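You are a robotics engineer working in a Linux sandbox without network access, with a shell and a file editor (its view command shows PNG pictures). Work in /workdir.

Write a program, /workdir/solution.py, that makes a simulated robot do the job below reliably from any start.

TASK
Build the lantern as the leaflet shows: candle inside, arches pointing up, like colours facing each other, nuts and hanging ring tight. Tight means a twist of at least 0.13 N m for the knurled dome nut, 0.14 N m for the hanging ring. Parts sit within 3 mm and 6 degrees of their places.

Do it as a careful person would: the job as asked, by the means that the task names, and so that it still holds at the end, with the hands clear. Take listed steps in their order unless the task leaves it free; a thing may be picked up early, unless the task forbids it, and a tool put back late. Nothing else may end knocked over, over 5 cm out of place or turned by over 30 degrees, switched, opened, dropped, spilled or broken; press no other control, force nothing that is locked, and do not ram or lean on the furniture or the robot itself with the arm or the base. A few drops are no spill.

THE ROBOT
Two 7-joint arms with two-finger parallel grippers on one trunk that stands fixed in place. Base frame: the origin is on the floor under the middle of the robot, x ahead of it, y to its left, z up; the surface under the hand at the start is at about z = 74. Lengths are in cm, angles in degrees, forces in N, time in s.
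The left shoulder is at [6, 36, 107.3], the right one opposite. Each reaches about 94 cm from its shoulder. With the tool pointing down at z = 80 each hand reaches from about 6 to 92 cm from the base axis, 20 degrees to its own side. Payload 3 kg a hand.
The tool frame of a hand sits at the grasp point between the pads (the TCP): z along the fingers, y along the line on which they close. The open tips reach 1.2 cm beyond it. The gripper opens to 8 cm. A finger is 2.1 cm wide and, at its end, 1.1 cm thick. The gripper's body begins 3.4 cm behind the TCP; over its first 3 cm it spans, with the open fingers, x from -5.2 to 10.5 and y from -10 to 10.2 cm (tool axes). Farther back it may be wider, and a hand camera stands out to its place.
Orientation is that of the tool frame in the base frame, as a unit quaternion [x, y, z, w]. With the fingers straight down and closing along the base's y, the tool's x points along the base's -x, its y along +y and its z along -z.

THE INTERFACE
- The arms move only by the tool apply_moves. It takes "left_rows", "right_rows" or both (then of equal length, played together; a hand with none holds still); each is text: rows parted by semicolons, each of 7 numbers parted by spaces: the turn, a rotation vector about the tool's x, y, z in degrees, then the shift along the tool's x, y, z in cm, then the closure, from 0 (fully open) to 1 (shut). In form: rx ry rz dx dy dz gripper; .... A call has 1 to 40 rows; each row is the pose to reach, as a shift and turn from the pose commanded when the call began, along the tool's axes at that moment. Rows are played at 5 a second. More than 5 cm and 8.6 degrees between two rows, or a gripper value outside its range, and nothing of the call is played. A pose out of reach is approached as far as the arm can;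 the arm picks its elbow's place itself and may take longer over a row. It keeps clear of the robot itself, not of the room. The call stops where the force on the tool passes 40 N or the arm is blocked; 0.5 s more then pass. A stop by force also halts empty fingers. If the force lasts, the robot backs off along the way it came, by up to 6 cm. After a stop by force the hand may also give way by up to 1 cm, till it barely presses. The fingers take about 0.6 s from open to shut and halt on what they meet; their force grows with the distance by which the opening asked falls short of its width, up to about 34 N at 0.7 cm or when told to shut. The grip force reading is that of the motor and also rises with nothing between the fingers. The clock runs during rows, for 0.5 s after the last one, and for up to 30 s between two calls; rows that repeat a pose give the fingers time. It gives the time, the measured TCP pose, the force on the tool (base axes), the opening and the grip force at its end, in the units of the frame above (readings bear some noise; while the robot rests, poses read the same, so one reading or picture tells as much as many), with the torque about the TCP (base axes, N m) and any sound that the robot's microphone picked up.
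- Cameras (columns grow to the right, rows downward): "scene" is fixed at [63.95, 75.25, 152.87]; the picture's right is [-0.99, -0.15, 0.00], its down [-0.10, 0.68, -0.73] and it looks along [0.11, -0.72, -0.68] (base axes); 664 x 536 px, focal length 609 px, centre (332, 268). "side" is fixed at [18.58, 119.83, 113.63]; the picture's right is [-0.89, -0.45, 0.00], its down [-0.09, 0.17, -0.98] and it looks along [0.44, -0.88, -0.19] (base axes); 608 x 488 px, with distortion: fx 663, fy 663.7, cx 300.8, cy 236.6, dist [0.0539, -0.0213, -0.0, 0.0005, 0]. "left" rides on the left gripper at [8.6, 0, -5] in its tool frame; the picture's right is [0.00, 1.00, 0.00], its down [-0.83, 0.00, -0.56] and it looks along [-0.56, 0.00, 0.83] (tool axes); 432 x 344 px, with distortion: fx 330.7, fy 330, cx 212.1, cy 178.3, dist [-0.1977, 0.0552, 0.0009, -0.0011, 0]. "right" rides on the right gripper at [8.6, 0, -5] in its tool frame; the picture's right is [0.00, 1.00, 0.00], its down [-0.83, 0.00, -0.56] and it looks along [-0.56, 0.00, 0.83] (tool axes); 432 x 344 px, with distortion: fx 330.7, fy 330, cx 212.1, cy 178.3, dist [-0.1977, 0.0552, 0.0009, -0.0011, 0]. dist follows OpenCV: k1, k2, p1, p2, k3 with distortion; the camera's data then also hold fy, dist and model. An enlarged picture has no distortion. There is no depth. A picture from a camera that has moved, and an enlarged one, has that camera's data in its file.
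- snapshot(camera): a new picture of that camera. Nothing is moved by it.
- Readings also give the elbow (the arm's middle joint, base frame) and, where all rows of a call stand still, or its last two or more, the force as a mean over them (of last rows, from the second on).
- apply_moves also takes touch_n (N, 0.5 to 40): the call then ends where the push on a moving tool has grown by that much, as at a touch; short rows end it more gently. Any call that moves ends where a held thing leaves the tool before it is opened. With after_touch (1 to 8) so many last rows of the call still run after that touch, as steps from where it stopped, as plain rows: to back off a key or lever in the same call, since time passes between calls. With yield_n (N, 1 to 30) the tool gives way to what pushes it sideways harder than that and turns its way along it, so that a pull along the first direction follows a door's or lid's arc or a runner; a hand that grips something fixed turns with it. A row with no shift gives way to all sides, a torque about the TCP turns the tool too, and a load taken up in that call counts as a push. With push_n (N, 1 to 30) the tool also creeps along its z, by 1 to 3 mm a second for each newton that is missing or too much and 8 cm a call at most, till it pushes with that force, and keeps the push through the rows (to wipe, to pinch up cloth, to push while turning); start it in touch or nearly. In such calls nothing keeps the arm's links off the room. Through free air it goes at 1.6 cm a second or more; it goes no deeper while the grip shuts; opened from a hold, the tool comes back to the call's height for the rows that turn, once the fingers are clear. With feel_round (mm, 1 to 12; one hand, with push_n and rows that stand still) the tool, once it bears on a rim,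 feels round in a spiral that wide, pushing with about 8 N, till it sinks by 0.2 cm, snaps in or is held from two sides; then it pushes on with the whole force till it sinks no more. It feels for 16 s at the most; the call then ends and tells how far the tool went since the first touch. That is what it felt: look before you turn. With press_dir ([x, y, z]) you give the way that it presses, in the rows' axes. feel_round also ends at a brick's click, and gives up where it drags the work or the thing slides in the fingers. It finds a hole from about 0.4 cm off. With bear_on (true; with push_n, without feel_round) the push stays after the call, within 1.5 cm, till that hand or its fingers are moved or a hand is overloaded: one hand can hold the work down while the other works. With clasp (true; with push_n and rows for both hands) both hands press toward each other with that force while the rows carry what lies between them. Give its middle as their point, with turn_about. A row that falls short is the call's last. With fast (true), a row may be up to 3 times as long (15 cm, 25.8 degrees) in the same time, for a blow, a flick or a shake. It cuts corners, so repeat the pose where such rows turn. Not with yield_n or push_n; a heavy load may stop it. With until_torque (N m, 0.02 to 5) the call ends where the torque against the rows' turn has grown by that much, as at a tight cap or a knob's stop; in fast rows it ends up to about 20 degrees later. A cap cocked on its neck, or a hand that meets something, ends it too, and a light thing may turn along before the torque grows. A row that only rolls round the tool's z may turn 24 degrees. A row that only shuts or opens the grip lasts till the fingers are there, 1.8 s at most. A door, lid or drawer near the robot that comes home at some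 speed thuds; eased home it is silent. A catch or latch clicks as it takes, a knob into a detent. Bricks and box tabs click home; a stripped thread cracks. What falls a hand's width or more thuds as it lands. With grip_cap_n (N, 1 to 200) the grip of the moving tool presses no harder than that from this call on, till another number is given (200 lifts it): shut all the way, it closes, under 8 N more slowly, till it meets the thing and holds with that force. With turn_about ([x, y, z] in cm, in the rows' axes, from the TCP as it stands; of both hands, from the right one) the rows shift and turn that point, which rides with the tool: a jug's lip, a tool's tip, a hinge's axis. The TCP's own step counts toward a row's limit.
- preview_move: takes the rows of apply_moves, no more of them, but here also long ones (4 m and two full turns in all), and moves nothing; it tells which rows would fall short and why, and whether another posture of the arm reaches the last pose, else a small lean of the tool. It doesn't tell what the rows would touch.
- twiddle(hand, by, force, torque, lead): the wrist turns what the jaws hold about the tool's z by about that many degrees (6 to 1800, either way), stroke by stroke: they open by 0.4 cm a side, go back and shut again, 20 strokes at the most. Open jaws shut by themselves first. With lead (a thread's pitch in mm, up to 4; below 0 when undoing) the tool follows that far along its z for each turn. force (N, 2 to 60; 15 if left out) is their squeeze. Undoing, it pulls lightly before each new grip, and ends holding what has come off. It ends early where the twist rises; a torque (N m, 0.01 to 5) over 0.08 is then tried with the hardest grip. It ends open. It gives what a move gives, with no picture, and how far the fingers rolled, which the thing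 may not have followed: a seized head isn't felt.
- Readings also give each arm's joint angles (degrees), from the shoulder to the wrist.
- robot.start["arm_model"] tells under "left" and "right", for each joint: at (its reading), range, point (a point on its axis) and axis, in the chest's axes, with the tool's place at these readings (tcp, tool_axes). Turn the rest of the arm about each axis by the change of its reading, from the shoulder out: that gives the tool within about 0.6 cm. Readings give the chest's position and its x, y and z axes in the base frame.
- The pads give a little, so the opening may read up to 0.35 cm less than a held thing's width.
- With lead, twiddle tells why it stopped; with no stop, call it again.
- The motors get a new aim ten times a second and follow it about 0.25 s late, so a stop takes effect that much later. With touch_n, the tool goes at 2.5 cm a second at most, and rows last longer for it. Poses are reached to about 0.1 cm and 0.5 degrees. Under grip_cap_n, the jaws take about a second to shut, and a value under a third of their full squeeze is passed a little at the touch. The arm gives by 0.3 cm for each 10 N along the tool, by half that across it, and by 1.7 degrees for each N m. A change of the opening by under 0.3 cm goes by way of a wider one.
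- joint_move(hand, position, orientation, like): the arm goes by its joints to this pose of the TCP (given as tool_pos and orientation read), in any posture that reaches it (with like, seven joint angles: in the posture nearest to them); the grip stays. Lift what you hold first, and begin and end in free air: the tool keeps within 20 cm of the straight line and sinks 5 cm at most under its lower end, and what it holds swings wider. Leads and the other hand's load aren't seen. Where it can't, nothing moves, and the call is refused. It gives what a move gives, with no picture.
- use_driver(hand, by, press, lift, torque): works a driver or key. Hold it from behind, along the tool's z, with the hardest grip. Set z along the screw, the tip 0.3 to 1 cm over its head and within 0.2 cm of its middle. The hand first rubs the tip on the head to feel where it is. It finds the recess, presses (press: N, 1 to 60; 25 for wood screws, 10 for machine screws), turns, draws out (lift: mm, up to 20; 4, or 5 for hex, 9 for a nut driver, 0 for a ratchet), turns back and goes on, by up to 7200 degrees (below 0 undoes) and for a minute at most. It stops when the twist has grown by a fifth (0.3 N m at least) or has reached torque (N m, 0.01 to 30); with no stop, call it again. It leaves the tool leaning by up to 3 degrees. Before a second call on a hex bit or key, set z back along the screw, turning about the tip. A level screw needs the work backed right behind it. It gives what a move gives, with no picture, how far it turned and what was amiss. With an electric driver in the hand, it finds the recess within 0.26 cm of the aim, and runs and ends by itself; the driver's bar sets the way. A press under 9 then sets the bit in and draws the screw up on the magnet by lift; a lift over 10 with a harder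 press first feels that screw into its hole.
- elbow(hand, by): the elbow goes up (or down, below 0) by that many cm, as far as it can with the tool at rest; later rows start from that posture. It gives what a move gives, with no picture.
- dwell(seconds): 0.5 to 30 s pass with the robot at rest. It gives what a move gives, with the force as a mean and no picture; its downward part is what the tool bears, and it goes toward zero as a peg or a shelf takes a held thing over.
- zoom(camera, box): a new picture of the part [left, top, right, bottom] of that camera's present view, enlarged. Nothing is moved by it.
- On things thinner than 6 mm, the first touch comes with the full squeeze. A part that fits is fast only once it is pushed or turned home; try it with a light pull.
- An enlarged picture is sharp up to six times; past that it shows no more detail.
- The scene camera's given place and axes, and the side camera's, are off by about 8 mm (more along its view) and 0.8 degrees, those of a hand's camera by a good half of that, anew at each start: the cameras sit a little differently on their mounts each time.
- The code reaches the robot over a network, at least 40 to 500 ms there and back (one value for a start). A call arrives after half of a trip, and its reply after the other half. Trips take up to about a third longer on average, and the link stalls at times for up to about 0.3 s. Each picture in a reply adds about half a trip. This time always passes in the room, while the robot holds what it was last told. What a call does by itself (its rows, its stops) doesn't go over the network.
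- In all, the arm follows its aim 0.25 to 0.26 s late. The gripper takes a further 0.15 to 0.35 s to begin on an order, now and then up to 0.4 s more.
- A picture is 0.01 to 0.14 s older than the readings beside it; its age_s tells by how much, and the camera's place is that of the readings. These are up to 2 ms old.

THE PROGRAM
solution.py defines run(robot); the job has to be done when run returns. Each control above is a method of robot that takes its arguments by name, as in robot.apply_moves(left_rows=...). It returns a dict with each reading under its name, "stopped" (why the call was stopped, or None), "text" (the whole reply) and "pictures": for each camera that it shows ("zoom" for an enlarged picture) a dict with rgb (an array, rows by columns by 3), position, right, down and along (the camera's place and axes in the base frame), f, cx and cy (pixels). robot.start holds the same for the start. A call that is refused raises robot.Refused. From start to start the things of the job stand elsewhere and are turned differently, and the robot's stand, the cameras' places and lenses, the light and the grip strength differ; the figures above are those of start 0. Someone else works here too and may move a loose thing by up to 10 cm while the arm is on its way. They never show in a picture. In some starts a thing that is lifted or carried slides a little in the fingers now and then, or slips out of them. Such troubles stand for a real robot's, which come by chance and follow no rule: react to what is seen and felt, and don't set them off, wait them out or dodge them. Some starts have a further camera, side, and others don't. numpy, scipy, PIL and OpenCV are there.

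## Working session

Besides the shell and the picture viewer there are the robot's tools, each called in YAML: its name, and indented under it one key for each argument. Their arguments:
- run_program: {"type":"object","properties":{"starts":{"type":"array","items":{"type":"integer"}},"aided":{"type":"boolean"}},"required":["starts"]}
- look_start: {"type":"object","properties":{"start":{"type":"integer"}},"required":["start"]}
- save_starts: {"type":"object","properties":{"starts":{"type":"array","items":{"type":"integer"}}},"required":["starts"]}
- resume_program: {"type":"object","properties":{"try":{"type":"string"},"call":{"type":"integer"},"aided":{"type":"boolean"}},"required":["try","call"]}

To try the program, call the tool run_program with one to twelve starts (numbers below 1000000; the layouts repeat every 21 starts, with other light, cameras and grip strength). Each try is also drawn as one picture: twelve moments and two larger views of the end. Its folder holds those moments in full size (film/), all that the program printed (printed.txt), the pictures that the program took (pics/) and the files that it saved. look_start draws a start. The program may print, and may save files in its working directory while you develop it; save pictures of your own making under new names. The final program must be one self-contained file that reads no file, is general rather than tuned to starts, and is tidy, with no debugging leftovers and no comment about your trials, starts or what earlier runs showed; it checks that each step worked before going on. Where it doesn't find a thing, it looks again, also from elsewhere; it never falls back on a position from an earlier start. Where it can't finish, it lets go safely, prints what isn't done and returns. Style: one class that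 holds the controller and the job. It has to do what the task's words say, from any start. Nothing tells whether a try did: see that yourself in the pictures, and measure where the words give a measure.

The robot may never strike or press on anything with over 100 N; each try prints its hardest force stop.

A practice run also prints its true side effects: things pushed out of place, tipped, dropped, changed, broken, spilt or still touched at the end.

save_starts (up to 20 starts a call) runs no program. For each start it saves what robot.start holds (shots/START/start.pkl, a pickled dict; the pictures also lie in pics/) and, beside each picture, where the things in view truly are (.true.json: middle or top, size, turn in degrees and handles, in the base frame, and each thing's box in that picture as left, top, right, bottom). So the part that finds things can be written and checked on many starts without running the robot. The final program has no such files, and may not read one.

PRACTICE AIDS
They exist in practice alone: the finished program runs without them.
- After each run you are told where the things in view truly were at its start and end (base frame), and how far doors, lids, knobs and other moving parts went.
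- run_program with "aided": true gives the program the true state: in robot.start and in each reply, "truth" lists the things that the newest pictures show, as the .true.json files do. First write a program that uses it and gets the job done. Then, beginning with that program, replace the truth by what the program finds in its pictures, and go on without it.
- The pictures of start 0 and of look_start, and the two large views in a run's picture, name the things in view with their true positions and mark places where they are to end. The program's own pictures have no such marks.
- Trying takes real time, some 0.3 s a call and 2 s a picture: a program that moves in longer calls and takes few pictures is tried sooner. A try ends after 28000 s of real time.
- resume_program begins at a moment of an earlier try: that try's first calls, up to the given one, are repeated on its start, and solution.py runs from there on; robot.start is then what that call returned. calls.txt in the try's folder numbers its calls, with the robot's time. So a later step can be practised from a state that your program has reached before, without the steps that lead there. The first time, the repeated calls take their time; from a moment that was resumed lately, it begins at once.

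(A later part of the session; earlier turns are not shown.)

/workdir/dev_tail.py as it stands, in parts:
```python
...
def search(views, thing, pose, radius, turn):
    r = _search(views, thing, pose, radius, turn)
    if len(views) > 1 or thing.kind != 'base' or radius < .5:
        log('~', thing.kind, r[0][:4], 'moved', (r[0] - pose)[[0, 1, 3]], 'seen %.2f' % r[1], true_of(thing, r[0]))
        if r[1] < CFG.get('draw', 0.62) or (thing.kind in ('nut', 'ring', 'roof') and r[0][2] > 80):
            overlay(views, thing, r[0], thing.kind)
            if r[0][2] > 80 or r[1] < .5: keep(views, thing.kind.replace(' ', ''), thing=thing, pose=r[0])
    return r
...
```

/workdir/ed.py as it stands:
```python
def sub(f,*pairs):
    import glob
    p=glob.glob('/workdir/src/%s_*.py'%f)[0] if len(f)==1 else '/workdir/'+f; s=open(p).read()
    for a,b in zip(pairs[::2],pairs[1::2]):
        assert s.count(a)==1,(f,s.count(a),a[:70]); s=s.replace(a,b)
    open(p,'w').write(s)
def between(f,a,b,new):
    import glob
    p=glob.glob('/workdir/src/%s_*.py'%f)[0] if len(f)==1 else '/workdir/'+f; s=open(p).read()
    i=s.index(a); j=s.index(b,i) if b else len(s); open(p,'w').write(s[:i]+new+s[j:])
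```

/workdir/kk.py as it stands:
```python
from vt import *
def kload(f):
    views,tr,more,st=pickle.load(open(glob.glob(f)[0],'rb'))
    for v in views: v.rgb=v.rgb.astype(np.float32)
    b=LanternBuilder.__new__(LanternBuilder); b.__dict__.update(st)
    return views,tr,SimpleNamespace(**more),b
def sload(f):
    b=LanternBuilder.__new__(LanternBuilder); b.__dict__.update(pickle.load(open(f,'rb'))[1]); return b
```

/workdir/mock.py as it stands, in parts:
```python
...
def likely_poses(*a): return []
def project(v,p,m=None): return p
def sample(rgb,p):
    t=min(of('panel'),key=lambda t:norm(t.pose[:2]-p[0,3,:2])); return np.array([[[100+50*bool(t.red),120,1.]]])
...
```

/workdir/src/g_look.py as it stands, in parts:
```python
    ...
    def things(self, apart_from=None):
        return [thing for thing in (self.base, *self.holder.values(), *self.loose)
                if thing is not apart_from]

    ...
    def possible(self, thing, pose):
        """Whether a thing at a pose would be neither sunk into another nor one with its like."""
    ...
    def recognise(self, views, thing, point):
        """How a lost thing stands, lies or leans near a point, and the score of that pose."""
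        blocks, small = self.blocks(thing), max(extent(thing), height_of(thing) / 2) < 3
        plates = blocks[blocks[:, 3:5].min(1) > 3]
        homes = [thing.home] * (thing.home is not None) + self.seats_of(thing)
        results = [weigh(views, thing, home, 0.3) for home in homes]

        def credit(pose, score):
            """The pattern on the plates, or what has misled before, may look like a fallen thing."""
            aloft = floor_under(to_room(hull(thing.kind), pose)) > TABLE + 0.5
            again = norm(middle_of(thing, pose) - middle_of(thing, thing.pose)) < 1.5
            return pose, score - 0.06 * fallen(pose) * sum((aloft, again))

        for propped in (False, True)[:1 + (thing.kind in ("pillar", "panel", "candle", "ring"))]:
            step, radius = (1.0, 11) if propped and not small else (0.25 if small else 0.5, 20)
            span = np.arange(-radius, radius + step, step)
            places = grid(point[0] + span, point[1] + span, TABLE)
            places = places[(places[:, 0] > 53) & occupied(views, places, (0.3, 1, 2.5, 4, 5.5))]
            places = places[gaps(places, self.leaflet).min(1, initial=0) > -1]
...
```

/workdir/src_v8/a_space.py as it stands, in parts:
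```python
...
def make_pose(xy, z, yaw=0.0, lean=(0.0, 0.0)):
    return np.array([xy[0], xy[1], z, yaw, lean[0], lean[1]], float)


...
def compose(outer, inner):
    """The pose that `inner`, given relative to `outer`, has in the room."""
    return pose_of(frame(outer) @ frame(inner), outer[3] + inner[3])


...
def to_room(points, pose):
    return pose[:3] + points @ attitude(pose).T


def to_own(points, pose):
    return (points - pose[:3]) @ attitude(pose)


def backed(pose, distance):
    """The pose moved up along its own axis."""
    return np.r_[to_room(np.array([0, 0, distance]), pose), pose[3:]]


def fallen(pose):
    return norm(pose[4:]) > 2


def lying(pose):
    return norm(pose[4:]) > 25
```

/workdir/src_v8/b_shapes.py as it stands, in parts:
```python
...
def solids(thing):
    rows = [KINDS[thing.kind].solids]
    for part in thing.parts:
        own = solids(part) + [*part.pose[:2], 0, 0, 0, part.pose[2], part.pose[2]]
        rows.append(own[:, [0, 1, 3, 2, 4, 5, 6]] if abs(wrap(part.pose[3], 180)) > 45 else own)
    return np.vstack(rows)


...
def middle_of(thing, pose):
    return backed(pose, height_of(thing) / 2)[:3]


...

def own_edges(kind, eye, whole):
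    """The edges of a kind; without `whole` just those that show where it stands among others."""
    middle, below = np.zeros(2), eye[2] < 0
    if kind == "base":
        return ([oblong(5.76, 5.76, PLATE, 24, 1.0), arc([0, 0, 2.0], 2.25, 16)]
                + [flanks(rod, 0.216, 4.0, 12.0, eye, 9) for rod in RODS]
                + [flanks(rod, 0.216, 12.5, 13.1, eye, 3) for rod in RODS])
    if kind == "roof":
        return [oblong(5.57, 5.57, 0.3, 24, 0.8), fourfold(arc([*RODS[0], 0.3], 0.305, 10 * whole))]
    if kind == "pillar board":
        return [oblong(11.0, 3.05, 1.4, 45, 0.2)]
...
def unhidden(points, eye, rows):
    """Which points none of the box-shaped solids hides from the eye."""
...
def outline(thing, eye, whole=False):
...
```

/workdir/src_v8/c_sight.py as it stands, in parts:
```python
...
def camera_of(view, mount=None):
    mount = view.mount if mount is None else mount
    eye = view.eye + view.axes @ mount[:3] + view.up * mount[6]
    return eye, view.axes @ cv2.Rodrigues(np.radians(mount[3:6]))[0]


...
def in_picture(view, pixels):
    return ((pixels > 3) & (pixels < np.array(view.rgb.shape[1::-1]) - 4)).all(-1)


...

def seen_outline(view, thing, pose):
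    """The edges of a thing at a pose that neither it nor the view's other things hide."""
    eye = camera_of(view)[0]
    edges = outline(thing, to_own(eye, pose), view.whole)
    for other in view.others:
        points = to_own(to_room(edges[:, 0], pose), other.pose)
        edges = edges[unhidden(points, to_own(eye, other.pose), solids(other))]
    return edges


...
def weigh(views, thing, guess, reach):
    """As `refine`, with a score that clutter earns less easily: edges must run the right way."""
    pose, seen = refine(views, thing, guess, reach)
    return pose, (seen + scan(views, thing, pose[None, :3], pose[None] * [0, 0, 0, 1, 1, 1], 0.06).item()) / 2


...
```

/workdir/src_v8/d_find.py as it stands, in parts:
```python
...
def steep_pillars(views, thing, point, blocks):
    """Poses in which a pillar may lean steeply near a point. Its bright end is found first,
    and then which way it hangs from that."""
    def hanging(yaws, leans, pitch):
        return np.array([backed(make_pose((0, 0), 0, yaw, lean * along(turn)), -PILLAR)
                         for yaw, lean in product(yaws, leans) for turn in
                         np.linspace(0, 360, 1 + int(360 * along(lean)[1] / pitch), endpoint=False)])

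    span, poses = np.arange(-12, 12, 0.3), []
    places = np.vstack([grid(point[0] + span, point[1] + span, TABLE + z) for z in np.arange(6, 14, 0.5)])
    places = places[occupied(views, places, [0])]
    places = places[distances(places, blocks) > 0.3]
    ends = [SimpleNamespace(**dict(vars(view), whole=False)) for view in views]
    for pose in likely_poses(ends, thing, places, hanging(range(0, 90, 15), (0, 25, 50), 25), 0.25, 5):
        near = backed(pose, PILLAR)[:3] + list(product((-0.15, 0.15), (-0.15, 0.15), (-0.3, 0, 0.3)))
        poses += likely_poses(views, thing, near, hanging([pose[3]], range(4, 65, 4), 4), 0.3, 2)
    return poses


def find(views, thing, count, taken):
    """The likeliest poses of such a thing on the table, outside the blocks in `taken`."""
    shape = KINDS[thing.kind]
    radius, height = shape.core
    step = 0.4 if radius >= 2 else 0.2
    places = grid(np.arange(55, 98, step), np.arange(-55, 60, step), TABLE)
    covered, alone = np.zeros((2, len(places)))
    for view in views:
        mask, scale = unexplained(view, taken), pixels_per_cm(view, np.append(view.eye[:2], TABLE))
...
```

```bash
cd /workdir; export OMP_NUM_THREADS=1; python3 - <<'E'
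from ed import *
sub('c','''def seen_outline(view, thing, pose):
    """The edges of a thing at a pose that neither it nor the view's other things hide."""
    eye = camera_of(view)[0]
    edges = outline(thing, to_own(eye, pose), view.whole)
    for other in view.others:
        points = to_own(to_room(edges[:, 0], pose), other.pose)
        edges = edges[unhidden(points, to_own(eye, other.pose), solids(other))]
    return edges
''','''def in_sight(view, points):
    """Which points the view's other things do not hide."""
    eye, free = camera_of(view)[0], np.ones(len(points), bool)
    for other in view.others:
        free &= unhidden(to_own(points, other.pose), to_own(eye, other.pose), solids(other))
    return free


def seen_outline(view, thing, pose):
    """The edges of a thing at a pose that neither it nor the view's other things hide."""
    edges = outline(thing, to_own(camera_of(view)[0], pose), view.whole)
    return edges[in_sight(view, to_room(edges[:, 0], pose))]


def tops_only(views):
    return [SimpleNamespace(**dict(vars(view), whole=False)) for view in views]
''')
sub('d','''    ends = [SimpleNamespace(**dict(vars(view), whole=False)) for view in views]
    for pose in likely_poses(ends, thing, places, hanging(range(0, 90, 15), (0, 25, 50), 25), 0.25, 5):
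''','''    for pose in likely_poses(tops_only(views), thing, places,
                             hanging(range(0, 90, 15), (0, 25, 50), 25), 0.25, 5):
''','''def find(views,''','''def pane(views, pose):
    """How well a coloured pane shows in a panel at a pose, from -0.4 to 0.6 and 0 if no view
    can tell; and whether it is red."""
    marks = to_room(np.vstack([GLASS, FRAME]), pose)
    on_glass, results = np.arange(len(marks)) < len(GLASS), []
    for view in views:
        pixels, eye = project(view, marks), to_own(view.eye, backed(pose, 5))
        shown = in_picture(view, pixels) & in_sight(view, marks)
        if min(sum(shown & on_glass), sum(shown & ~on_glass)) > 5 and abs(eye[1]) > 0.3 * norm(eye):
            r, g, b = sample(view.rgb, pixels[None])[0].T + 8
            for red, coloured in ((True, r > 2 * np.maximum(g, b)), (False, g > 1.3 * np.maximum(r, b))):
                share = coloured[shown & on_glass].mean() - coloured[shown & ~on_glass].mean()
                if share > 0.4 or abs(eye[1]) > 0.55 * norm(eye):
                    results.append((max(share, 0) - 0.4, red))
    return max(results, default=(0, None))


def by_colour(views, thing, pose, score):
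    """A pose and its score, for a panel corrected by its pane: which way up, and if it is one."""
    if thing.kind != "panel":
        return pose, score
    poses = [pose] + [compose(pose, make_pose((0, 0), 10.4, 0, (0, 180)))] * lying(pose)
    pose = max(poses, key=lambda option: pane(views, option)[0])
    return pose, score + 0.3 * pane(views, pose)[0]


def find(views,''')
sub('b','''

def own_edges(''','''GLASS = np.array([[x, 0, z] for x in (-1.4, -0.7, 0, 0.7, 1.4) for z in (2.1, 2.7, 4.2, 5.4, 6.5)]
                 + [[0, 0, 7.4], [0, 0, 8.1]])
FRAME = np.array([[s * x, 0, z] for s in (1, -1)
                  for x, z in ((1.5, 8.4), (1.7, 7.9), (0.7, 9.6), (2.8, 3), (2.8, 5), (2.8, 7), (1, 0.7))])


def own_edges(''')
sub('g','''        results = [weigh(views, thing, home, 0.3) for home in homes]
''','''        results = [weigh(views, thing, home, 0.3) for home in homes]
        if thing.kind == "panel" and thing.home is not None and not fallen(thing.home):
            tops = tops_only(views)  # back in its slot, it is mostly hidden and may stand askew
            pose, score = weigh(tops, thing, search(tops, thing, thing.home, 1.5, 5)[0], 0.2)
            results.append((pose, score - 0.1))
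''','''            return pose, score - 0.06 * fallen(pose) * sum((aloft, again))
''','''            return by_colour(views, thing, pose, score - 0.06 * fallen(pose) * sum((aloft, again)))
''')
E
cat > t56.py <<'E'
from kk import *
fs=sorted(glob.glob('runs/0[23]*/k*huntpanel.pkl'))
for f in fs:
    try: views,tr,m,b=kload(f)
    except Exception: continue
    if not hasattr(m,'pose') or m.pose is None: continue
    thing=[t for t in b.lost if t.kind=='panel'][0]
    for v in views: v.others=b.things(thing)
    def err(p):
        mid=middle_of(thing,p); t=min([t for t in tr if 'glazed' in t['name']],key=lambda t:norm(np.array(t['centre'])-mid)); return 'err %.1f %s tilt %s'%(norm(np.array(t['centre'])-mid),t['name'][:3],t.get('tilt'))
    s=weigh(views,thing,m.pose,.3)[1]; o='%s old %.2f %s pane %.2f %s'%(f[5:22],s,err(m.pose),*pane(views,m.pose))
    if getattr(thing,'home',None) is not None and not fallen(thing.home):
        tops=tops_only(views); p,s=weigh(tops,thing,search(tops,thing,thing.home,1.5,5)[0],.2); o+=' | top %.2f %s pane %.2f z %.1f %s'%(s,err(p),pane(views,p)[0],p[2],b.possible(thing,p))
    print(o,flush=True)
E
python3 t56.py
```

```text
024_start20/k0462 old 0.83 err 0.1 gre tilt 90 pane 0.60 False | top 0.35 err 5.0 gre tilt 0 pane -0.40 z 74.8 True
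024_start3/k0673_ old 0.77 err 0.1 gre tilt 90 pane 0.60 False | top 0.35 err 17.1 gre tilt 90 pane -0.40 z 74.8 True
026_start14/k1632 old 0.57 err 0.1 gre tilt 0 pane 0.60 False | top 0.17 err 17.5 gre tilt 0 pane -0.40 z 74.8 True
026_start5/k0417_ old 0.56 err 0.2 red tilt 0 pane 0.60 True | top 0.00 err 9.6 gre tilt 0 pane 0.00 z 74.8 True
026_start5/k0481_ old 0.68 err 0.1 gre tilt 4 pane 0.60 False | top 0.81 err 0.4 gre tilt 4 pane 0.42 z 74.8 True
026_start5/k0527_ old 0.52 err 0.2 gre tilt 0 pane 0.60 False
026_start9/k0435_ old 0.74 err 0.1 gre tilt 0 pane 0.60 False | top 0.91 err 0.1 gre tilt 0 pane 0.60 z 74.8 True
028_start12/k0047 old 0.51 err 1.3 gre tilt 0 pane 0.23 False | top 0.14 err 3.0 red tilt 0 pane -0.37 z 74.8 True
028_start19/k0050 old 0.79 err 0.1 red tilt 85 pane 0.60 True | top 0.35 err 4.5 gre tilt 0 pane 0.00 z 74.8 True
028_start19/k0098 old 0.75 err 0.0 red tilt 90 pane 0.60 True
028_start19/k0113 old 0.82 err 0.1 red tilt 90 pane 0.60 True
028_start19/k0151 old 0.83 err 0.1 red tilt 77 pane 0.60 True
028_start19/k0184 old 0.80 err 0.1 red tilt 90 pane 0.60 True
029_start16/k0507 old 0.78 err 0.0 gre tilt 81 pane 0.60 False | top 0.24 err 4.7 gre tilt 0 pane 0.00 z 74.8 True
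032_start19/k0542 old 0.71 err 0.0 red tilt 0 pane 0.60 True | top 0.83 err 0.0 red tilt 0 pane 0.60 z 74.8 True
032_start2/k0456_ old 0.69 err 0.4 gre tilt 0 pane 0.60 False | top 0.90 err 0.0 gre tilt 0 pane 0.31 z 74.8 True
032_start2/k0463_ old 0.42 err 10.2 gre tilt 0 pane 0.00 None | top 0.43 err 0.1 gre tilt 0 pane 0.60 z 74.8 True
032_start2/k0470_ old 0.49 err 5.7 red tilt 0 pane -0.40 True | top 0.12 err 1.5 gre tilt 0 pane -0.02 z 74.8 True
032_start2/k0477_ old 0.68 err 0.1 gre tilt 0 pane 0.60 False | top 0.92 err 0.1 gre tilt 0 pane 0.60 z 74.7 True
033_start4/k0647_ old 0.80 err 0.1 gre tilt 90 pane 0.60 False | top 0.16 err 5.9 gre tilt 0 pane 0.00 z 74.8 True
033_start6/k0493_ old 0.78 err 0.1 red tilt 90 pane 0.60 True | top 0.00 err 4.8 gre tilt 0 pane 0.00 z 74.8 True
033_start6/k0664_ old 0.48 err 0.0 gre tilt 4 pane 0.60 False | top 0.86 err 0.3 gre tilt 4 pane 0.60 z 74.8 True
033_start6/k0671_ old 0.55 err 0.2 gre tilt 4 pane 0.60 False | top 0.85 err 0.4 gre tilt 4 pane 0.60 z 74.8 True
033_start8/k0465_ old 0.62 err 0.0 red tilt 4 pane 0.60 True | top 0.00 err 9.6 gre tilt 0 pane 0.00 z 74.8 True
034_start17/k0524 old 0.78 err 0.1 red tilt 90 pane 0.60 True | top 0.20 err 9.9 gre tilt 0 pane 0.00 z 74.8 True
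034_start7/k0590_ old 0.79 err 0.1 gre tilt 90 pane 0.60 False | top 0.14 err 33.2 red tilt 0 pane -0.40 z 74.8 True
036_start13/k0385 old 0.59 err 0.2 red tilt 2 pane 0.60 True | top 0.93 err 0.2 red tilt 2 pane 0.60 z 74.8 True
036_start13/k0392 old 0.45 err 2.1 red tilt 0 pane -0.40 True | top 0.89 err 0.2 red tilt 2 pane 0.60 z 74.8 True
036_start13/k0399 old 0.41 err 0.3 red tilt 2 pane 0.31 True | top 0.62 err 0.3 red tilt 2 pane 0.43 z 74.9 True
036_start13/k0406 old 0.40 err 4.5 red tilt 0 pane 0.00 None | top 0.94 err 0.2 red tilt 2 pane 0.60 z 74.8 True
036_start13/k0413 old 0.47 err 2.2 red tilt 0 pane 0.00 None | top 0.89 err 0.2 red tilt 2 pane 0.47 z 74.8 True
036_start13/k0420 old 0.35 err 2.7 red tilt 0 pane 0.00 None | top 0.92 err 0.2 red tilt 2 pane 0.60 z 74.8 True
036_start13/k0427 old 0.43 err 2.1 red tilt 0 pane -0.40 True | top 0.89 err 0.2 red tilt 2 pane 0.60 z 74.8 True
036_start13/k0434 old 0.52 err 27.0 gre tilt 0 pane -0.40 True | top 0.38 err 0.7 red tilt 2 pane 0.27 z 74.8 True
036_start13/k0441 old 0.32 err 5.4 red tilt 0 pane 0.00 None | top 0.92 err 0.2 red tilt 2 pane 0.60 z 74.8 True
036_start13/k0448 old 0.48 err 0.3 red tilt 2 pane 0.43 True | top 0.87 err 0.2 red tilt 2 pane 0.47 z 74.8 True
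036_start13/k0462 old 0.59 err 0.2 red tilt 2 pane 0.55 True | top 0.93 err 0.2 red tilt 2 pane 0.55 z 74.8 True
036_start13/k0552 old 0.85 err 0.1 gre tilt 90 pane 0.60 False | top 0.31 err 4.3 gre tilt 0 pane -0.40 z 74.8 True
036_start13/k0637 old 0.83 err 0.1 gre tilt 90 pane 0.60 False | top 0.26 err 20.2 gre tilt 90 pane 0.00 z 74.8 True
036_start17/k0378 old 0.78 err 0.1 red tilt 90 pane 0.60 True | top 0.23 err 3.1 red tilt 0 pane 0.00 z 74.7 True
036_start17/k0466 old 0.68 err 0.1 red tilt 3 pane 0.60 True | top 0.90 err 0.3 red tilt 3 pane 0.60 z 74.8 True
036_start17/k0545 old 0.49 err 0.6 gre tilt 4 pane 0.47 False | top 0.18 err 14.0 gre tilt 0 pane -0.40 z 74.8 True
036_start17/k0552 old 0.40 err 7.7 gre tilt 4 pane -0.40 True | top 0.24 err 11.2 gre tilt 0 pane 0.00 z 74.8 True
036_start17/k0559 old 0.51 err 5.5 red tilt 0 pane -0.40 True | top 0.04 err 11.2 gre tilt 0 pane -0.40 z 74.8 True
036_start17/k0566 old 0.71 err 0.1 gre tilt 4 pane 0.60 False | top 0.19 err 14.0 gre tilt 0 pane -0.40 z 74.7 True
036_start17/k0573 old 0.44 err 5.5 gre tilt 4 pane -0.40 True | top 0.15 err 7.1 gre tilt 0 pane -0.40 z 74.8 True
036_start17/k0580 old 0.41 err 11.2 gre tilt 4 pane -0.40 True | top 0.17 err 7.2 gre tilt 0 pane 0.00 z 74.8 True
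036_start17/k0587 old 0.52 err 5.7 red tilt 0 pane -0.40 True | top 0.18 err 6.3 gre tilt 4 pane -0.40 z 74.8 True
036_start17/k0594 old 0.47 err 5.6 gre tilt 4 pane -0.40 True | top 0.23 err 5.6 gre tilt 0 pane -0.40 z 74.8 True
036_start17/k0601 old 0.43 err 10.7 gre tilt 4 pane -0.40 True | top 0.18 err 7.3 gre tilt 0 pane -0.40 z 74.8 True
036_start17/k0644 old 0.52 err 5.7 gre tilt 0 pane 0.00 None | top 0.00 err 7.3 gre tilt 0 pane 0.00 z 74.8 True
036_start17/k0651 old 0.49 err 8.6 gre tilt 0 pane -0.40 True | top 0.12 err 8.8 gre tilt 0 pane -0.40 z 74.8 True
036_start17/k0660 old 0.51 err 5.6 red tilt 0 pane -0.40 True | top 0.00 err 7.3 gre tilt 0 pane 0.00 z 74.8 True
036_start17/k0667 old 0.39 err 7.0 red tilt 0 pane -0.40 True | top -0.02 err 7.3 gre tilt 0 pane -0.40 z 74.8 True
036_start17/k0674 old 0.48 err 5.4 gre tilt 0 pane -0.40 True | top 0.00 err 7.3 gre tilt 0 pane 0.00 z 74.8 True
036_start17/k0687 old 0.71 err 0.2 gre tilt 0 pane 0.60 False | top 0.27 err 7.9 gre tilt 0 pane -0.40 z 74.8 True
036_start17/k0713 old 0.81 err 0.1 gre tilt 93 pane 0.60 False | top 0.23 err 8.2 gre tilt 93 pane -0.40 z 74.7 True
036_start17/k0729 old 0.81 err 0.1 gre tilt 90 pane 0.60 False | top 0.23 err 19.9 gre tilt 90 pane -0.40 z 74.7 True
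036_start3/k0428_ old 0.73 err 0.1 red tilt 5 pane 0.60 True | top 0.28 err 5.1 red tilt 0 pane -0.40 z 74.8 True
036_start3/k0477_ old 0.37 err 1.3 red tilt 0 pane 0.00 None | top 0.25 err 6.5 gre tilt 0 pane -0.40 z 74.8 True
036_start3/k0484_ old 0.41 err 4.3 red tilt 0 pane 0.00 None | top 0.17 err 6.1 gre tilt 0 pane -0.23 z 74.8 True
036_start3/k0491_ old 0.52 err 8.2 red tilt 0 pane -0.40 True | top 0.22 err 3.4 gre tilt 0 pane 0.00 z 74.8 True
036_start3/k0498_ old 0.37 err 11.8 gre tilt 0 pane -0.40 True | top 0.37 err 7.1 gre tilt 0 pane 0.00 z 74.8 True
036_start3/k0505_ old 0.39 err 6.7 red tilt 0 pane 0.00 None | top 0.26 err 6.0 gre tilt 0 pane 0.00 z 74.8 True
036_start3/k0528_ old 0.82 err 0.0 red tilt 57 pane 0.60 True | top 0.23 err 11.8 red tilt 57 pane -0.40 z 74.8 True
036_start3/k0600_ old 0.82 err 0.1 red tilt 90 pane 0.60 True
036_start3/k0629_ old 0.65 err 0.2 gre tilt 94 pane 0.60 False
036_start3/k0689_ old 0.78 err 0.1 gre tilt 89 pane 0.60 False
036_start3/k0742_ old 0.64 err 0.0 gre tilt 106 pane 0.09 False
036_start3/k0798_ old 0.77 err 0.1 red tilt 90 pane 0.60 True | top 0.05 err 5.0 gre tilt 4 pane -0.40 z 74.8 True
036_start3/k0805_ old 0.79 err 0.1 red tilt 90 pane 0.60 True | top 0.34 err 6.0 gre tilt 4 pane -0.40 z 74.8 True
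036_start3/k0812_ old 0.79 err 0.1 red tilt 90 pane 0.60 True | top 0.32 err 6.0 gre tilt 4 pane -0.40 z 74.8 True
036_start3/k0819_ old 0.81 err 0.1 red tilt 90 pane 0.60 True | top 0.38 err 6.0 gre tilt 4 pane -0.40 z 74.8 True
036_start3/k0826_ old 0.81 err 0.1 red tilt 90 pane 0.60 True | top 0.41 err 6.0 gre tilt 4 pane -0.40 z 74.8 True
036_start3/k0833_ old 0.79 err 0.1 red tilt 90 pane 0.60 True | top 0.33 err 5.9 gre tilt 4 pane -0.40 z 74.8 True
036_start3/k0840_ old 0.80 err 0.1 red tilt 90 pane 0.60 True | top 0.34 err 5.9 gre tilt 4 pane -0.40 z 74.9 True
036_start3/k0847_ old 0.82 err 0.1 red tilt 90 pane 0.60 True | top 0.34 err 6.0 gre tilt 4 pane -0.40 z 74.8 True
036_start3/k0854_ old 0.80 err 0.1 red tilt 90 pane 0.60 True | top 0.30 err 6.0 gre tilt 4 pane -0.40 z 74.8 True
036_start8/k0420_ old 0.64 err 0.1 red tilt 16 pane 0.60 True | top 0.23 err 4.4 red tilt 0 pane 0.06 z 74.8 True
036_start8/k0427_ old 0.66 err 0.1 red tilt 16 pane 0.60 True | top 0.22 err 4.5 red tilt 0 pane -0.19 z 74.8 True
036_start8/k0434_ old 0.64 err 0.1 red tilt 16 pane 0.60 True | top 0.20 err 4.5 red tilt 0 pane 0.06 z 74.8 True
036_start8/k0441_ old 0.46 err 5.6 red tilt 0 pane 0.00 None | top 0.22 err 5.0 gre tilt 0 pane -0.40 z 74.8 True
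036_start8/k0448_ old 0.48 err 27.4 gre tilt 5 pane -0.40 True | top 0.00 err 4.8 red tilt 0 pane 0.00 z 74.8 True
036_start8/k0455_ old 0.65 err 0.1 red tilt 16 pane 0.60 True | top 0.16 err 4.7 gre tilt 0 pane -0.04 z 74.8 True
036_start8/k0462_ old 0.63 err 0.1 red tilt 16 pane 0.60 True | top 0.34 err 4.7 gre tilt 0 pane 0.00 z 74.8 True
036_start8/k0469_ old 0.65 err 0.1 red tilt 16 pane 0.60 True | top 0.24 err 4.5 red tilt 0 pane -0.19 z 74.8 True
036_start8/k0476_ old 0.44 err 4.3 red tilt 0 pane 0.00 None | top 0.25 err 5.0 gre tilt 0 pane -0.40 z 74.8 True
036_start8/k0483_ old 0.49 err 27.4 gre tilt 5 pane -0.40 True | top 0.00 err 4.8 red tilt 0 pane 0.00 z 74.8 True
036_start8/k0490_ old 0.65 err 0.1 red tilt 16 pane 0.60 True | top 0.21 err 3.7 red tilt 0 pane 0.07 z 74.8 True
036_start8/k0497_ old 0.64 err 0.1 red tilt 16 pane 0.60 True | top 0.26 err 4.6 red tilt 0 pane -0.40 z 74.8 True
036_start8/k0504_ old 0.44 err 5.3 red tilt 0 pane 0.00 None | top 0.24 err 5.0 gre tilt 0 pane -0.40 z 74.8 True
036_start8/k0511_ old 0.47 err 27.4 gre tilt 5 pane -0.40 True | top 0.00 err 4.8 red tilt 0 pane 0.00 z 74.8 True
036_start8/k0518_ old 0.65 err 0.1 red tilt 16 pane 0.60 True | top 0.25 err 4.4 red tilt 0 pane 0.20 z 74.8 True
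036_start8/k0525_ old 0.64 err 0.1 red tilt 16 pane 0.60 True | top 0.34 err 4.7 gre tilt 0 pane 0.00 z 74.8 True
036_start8/k0532_ old 0.64 err 0.1 red tilt 16 pane 0.60 True | top 0.26 err 4.6 red tilt 0 pane -0.40 z 74.8 True
036_start8/k0539_ old 0.47 err 2.8 red tilt 0 pane -0.40 True | top 0.26 err 5.0 gre tilt 0 pane -0.40 z 74.8 True
036_start8/k0546_ old 0.47 err 27.4 gre tilt 5 pane -0.40 True | top -0.00 err 4.8 red tilt 0 pane 0.00 z 74.8 True
036_start8/k0553_ old 0.65 err 0.1 red tilt 16 pane 0.60 True | top 0.20 err 4.6 red tilt 0 pane 0.10 z 74.8 True
036_start8/k0560_ old 0.64 err 0.0 red tilt 16 pane 0.60 True | top 0.33 err 5.0 gre tilt 0 pane 0.00 z 74.8 True
036_start8/k0567_ old 0.64 err 0.1 red tilt 16 pane 0.60 True | top 0.24 err 4.5 red tilt 0 pane -0.40 z 74.8 True
036_start8/k0574_ old 0.47 err 5.2 red tilt 0 pane 0.00 None | top 0.24 err 5.0 gre tilt 0 pane -0.40 z 74.8 True
036_start8/k0581_ old 0.46 err 27.4 gre tilt 5 pane -0.40 True | top 0.00 err 4.8 red tilt 0 pane 0.00 z 74.8 True
036_start8/k0588_ old 0.65 err 0.2 red tilt 16 pane 0.60 True | top 0.20 err 4.6 red tilt 0 pane 0.10 z 74.8 True
036_start8/k0595_ old 0.65 err 0.1 red tilt 16 pane 0.60 True | top 0.26 err 4.4 gre tilt 0 pane 0.00 z 74.8 True
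036_start8/k0602_ old 0.63 err 0.1 red tilt 16 pane 0.60 True | top 0.21 err 4.5 red tilt 0 pane -0.19 z 74.8 True
036_start8/k0609_ old 0.49 err 4.3 red tilt 0 pane 0.00 None | top 0.24 err 5.0 gre tilt 0 pane -0.40 z 74.9 True
036_start8/k0616_ old 0.48 err 27.4 gre tilt 5 pane -0.40 True | top 0.00 err 4.8 red tilt 0 pane 0.00 z 74.8 True
036_start8/k0623_ old 0.65 err 0.1 red tilt 16 pane 0.60 True | top 0.22 err 3.7 red tilt 0 pane 0.07 z 74.8 True
036_start8/k0630_ old 0.64 err 0.1 red tilt 16 pane 0.60 True | top 0.30 err 4.4 gre tilt 0 pane 0.00 z 74.8 True
036_start8/k0637_ old 0.63 err 0.2 red tilt 16 pane 0.60 True | top 0.23 err 4.5 red tilt 0 pane -0.19 z 74.8 True
036_start8/k0644_ old 0.48 err 4.3 red tilt 0 pane 0.00 None | top 0.18 err 4.6 gre tilt 0 pane -0.40 z 74.8 True
036_start8/k0651_ old 0.46 err 27.4 gre tilt 5 pane 0.00 None | top 0.00 err 4.8 red tilt 0 pane 0.00 z 74.8 True
036_start8/k0658_ old 0.64 err 0.1 red tilt 16 pane 0.60 True | top 0.25 err 4.3 red tilt 0 pane 0.06 z 74.8 True
036_start8/k0665_ old 0.65 err 0.0 red tilt 16 pane 0.60 True | top 0.37 err 5.0 gre tilt 0 pane 0.00 z 74.7 True
```

```bash
cd /workdir && ls src && wc -l src/*.py && cat src/d_*.py
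```

```text
a_space.py
b_shapes.py
c_sight.py
d_find.py
e_room.py
f_motion.py
g_look.py
h_handle.py
i_job.py
    94 src/a_space.py
   239 src/b_shapes.py
   197 src/c_sight.py
   136 src/d_find.py
   268 src/e_room.py
   178 src/f_motion.py
   322 src/g_look.py
   440 src/h_handle.py
   338 src/i_job.py
  2212 total
def against_table(view):
    """How much warmer and how much brighter than the table each pixel is."""
    pixels = project(view, grid(np.arange(58, 90), np.arange(-45, 45), TABLE))
    table = np.median(sample(view.rgb, pixels[None, in_picture(view, pixels)])[0], 0)
    ratio = np.log((cv2.GaussianBlur(view.rgb, (0, 0), 0.7) + 8) / (table + 8))
    return ratio[..., 0] - ratio[..., 2], ratio.mean(2)


def leaflet_blocks(views):
    """The leaflet's sloping stand as a flight of blocks, from the large pale patch at the back."""
    places = grid(np.arange(80, 106, 0.5), np.arange(-60, 70, 3.0), TABLE)
    covered = np.zeros(len(places), bool)
    for view in views:
        pale = (against_table(view)[1] > 0.45) & (view.rgb.min(2) > 0.65 * view.rgb.max(2))
        mask = np.zeros(pale.shape, np.uint8)
        for patch in cv2.findContours(pale.astype(np.uint8), cv2.RETR_EXTERNAL,
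                                      cv2.CHAIN_APPROX_SIMPLE)[0]:
            if patch[:, 0, 1].min() == 0 and cv2.contourArea(patch) > 100:
                cv2.fillConvexPoly(mask, cv2.convexHull(patch), 1)
        pixels = project(view, places)
        covered |= (sample(mask, pixels[None])[0] > 0) & in_picture(view, pixels)
    rows = [[places[covered & (places[:, 1] == y), 0].min() + back + 10, y, 0, 10.3, 1.7, 0,
             TABLE + 1.5 * back + 4] for y in set(places[covered, 1]) for back in range(0, 18, 3)]
    return np.array(rows).reshape(-1, 7)


def unexplained(view, blocks):
    """The pixels that show neither the bare table nor one of the blocks."""
    warmth, brightness = against_table(view)
    mask = ((warmth > 0.3) | (brightness > 0.55)).astype(np.uint8)
    mask = cv2.morphologyEx(mask, cv2.MORPH_CLOSE, np.ones((3, 3), np.uint8))
    for x, y, yaw, half_x, half_y, rounding, top in blocks:
        ways = along(np.arange(22.5, 360, 45)).T
        border = np.sign(ways) * [half_x, half_y] + ways * (rounding + 0.4)
        corners = np.vstack([np.c_[border, np.full(8, z)] for z in (TABLE, top)])
        pixels = project(view, to_room(corners, make_pose((x, y), 0, yaw)))
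        cv2.fillConvexPoly(mask, cv2.convexHull(np.rint(pixels).astype(np.int32)), 0)
    return mask


def occupied(views, places, heights):
    """Over which places something other than the table shows in all views, at one of the heights."""
    points = places + np.array([[[0, 0, height]] for height in heights])
    covered, shown = np.ones(points.shape[:2], bool), 0
    for view in views:
        warmth, brightness = against_table(view)
        mask = (warmth > 0.2) | (brightness > 0.5) | (brightness < -0.35)
        mask = cv2.dilate(mask.astype(np.uint8), np.ones((7, 7)))
        pixels = project(view, points)
        inside = in_picture(view, pixels)
        covered[inside] &= mask[tuple(pixels[inside, ::-1].astype(int).T)] > 0
        shown = shown + inside
    return (covered & (shown > 1)).any(0)


def steep_pillars(views, thing, point, blocks):
    """Poses in which a pillar may lean steeply near a point. Its bright end is found first,
    and then which way it hangs from that."""
    def hanging(yaws, leans, pitch):
        return np.array([backed(make_pose((0, 0), 0, yaw, lean * along(turn)), -PILLAR)
                         for yaw, lean in product(yaws, leans) for turn in
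                         np.linspace(0, 360, 1 + int(360 * along(lean)[1] / pitch), endpoint=False)])

    span, poses = np.arange(-12, 12, 0.3), []
    places = np.vstack([grid(point[0] + span, point[1] + span, TABLE + z) for z in np.arange(6, 14, 0.5)])
    places = places[occupied(views, places, [0])]
    places = places[distances(places, blocks) > 0.3]
    for pose in likely_poses(tops_only(views), thing, places,
                             hanging(range(0, 90, 15), (0, 25, 50), 25), 0.25, 5):
        near = backed(pose, PILLAR)[:3] + list(product((-0.15, 0.15), (-0.15, 0.15), (-0.3, 0, 0.3)))
        poses += likely_poses(views, thing, near, hanging([pose[3]], range(4, 65, 4), 4), 0.3, 2)
    return poses


def pane(views, pose):
    """How well a coloured pane shows in a panel at a pose, from -0.4 to 0.6 and 0 if no view
    can tell; and whether it is red."""
    marks = to_room(np.vstack([GLASS, FRAME]), pose)
    on_glass, results = np.arange(len(marks)) < len(GLASS), []
    for view in views:
        pixels, eye = project(view, marks), to_own(view.eye, backed(pose, 5))
        shown = in_picture(view, pixels) & in_sight(view, marks)
        if min(sum(shown & on_glass), sum(shown & ~on_glass)) > 5 and abs(eye[1]) > 0.3 * norm(eye):
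            r, g, b = sample(view.rgb, pixels[None])[0].T + 8
            for red, coloured in ((True, r > 2 * np.maximum(g, b)), (False, g > 1.3 * np.maximum(r, b))):
                share = coloured[shown & on_glass].mean() - coloured[shown & ~on_glass].mean()
                if share > 0.4 or abs(eye[1]) > 0.55 * norm(eye):
                    results.append((max(share, 0) - 0.4, red))
    return max(results, default=(0, None))


def by_colour(views, thing, pose, score):
    """A pose and its score, for a panel corrected by its pane: which way up, and if it is one."""
    if thing.kind != "panel":
        return pose, score
    poses = [pose] + [compose(pose, make_pose((0, 0), 10.4, 0, (0, 180)))] * lying(pose)
    pose = max(poses, key=lambda option: pane(views, option)[0])
    return pose, score + 0.3 * pane(views, pose)[0]


def find(views, thing, count, taken):
    """The likeliest poses of such a thing on the table, outside the blocks in `taken`."""
    shape = KINDS[thing.kind]
    radius, height = shape.core
    step = 0.4 if radius >= 2 else 0.2
    places = grid(np.arange(55, 98, step), np.arange(-55, 60, step), TABLE)
    covered, alone = np.zeros((2, len(places)))
    for view in views:
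        mask, scale = unexplained(view, taken), pixels_per_cm(view, np.append(view.eye[:2], TABLE))
        span = np.arange(-int(scale * extent(thing)) - 12, int(scale * extent(thing)) + 13) / scale
        round_it = (abs(np.hypot(span, span[:, None]) - extent(thing) - 0.9) < 0.5).astype("f4")
        crowded = cv2.filter2D(mask.astype("f4"), -1, round_it / round_it.sum())
        pixels = project(view, places + [0, 0, height])
        inside = in_picture(view, pixels)
        at = tuple(pixels[inside, ::-1].astype(int).T)
        hit = cv2.distanceTransform(mask, cv2.DIST_L2, 5)[at] > radius * scale
        covered[inside] += hit
        alone[inside] += hit * (1 - crowded[at])
    alone = (alone / np.maximum(covered, 1))[covered > 0]
    places = places[covered > 0]
    yaws = np.arange(0, shape.period or 1, min(15, 30 / extent(thing)))
    patches = np.unique(places[:, :2] // 20, axis=0, return_inverse=True)[1].ravel()
    scores, best_yaws = np.zeros((2, len(places)))
    for patch in set(patches):
        part = patches == patch
        table = scan(views, thing, places[part], upright(yaws), step)
        scores[part], best_yaws[part] = table.max(0), yaws[table.argmax(0)]
    scores *= alone ** (3 if thing.kind == "nut" else 0.7)  # the ring's foot looks like a nut
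    results = []
    while len(results) < count and scores.max(initial=0) > 0.2:
        best = scores.argmax()
        results.append(make_pose(places[best], TABLE, best_yaws[best]))
        scores[norm(places - places[best], axis=1) < extent(thing) + 1.2] = 0
    return results
```

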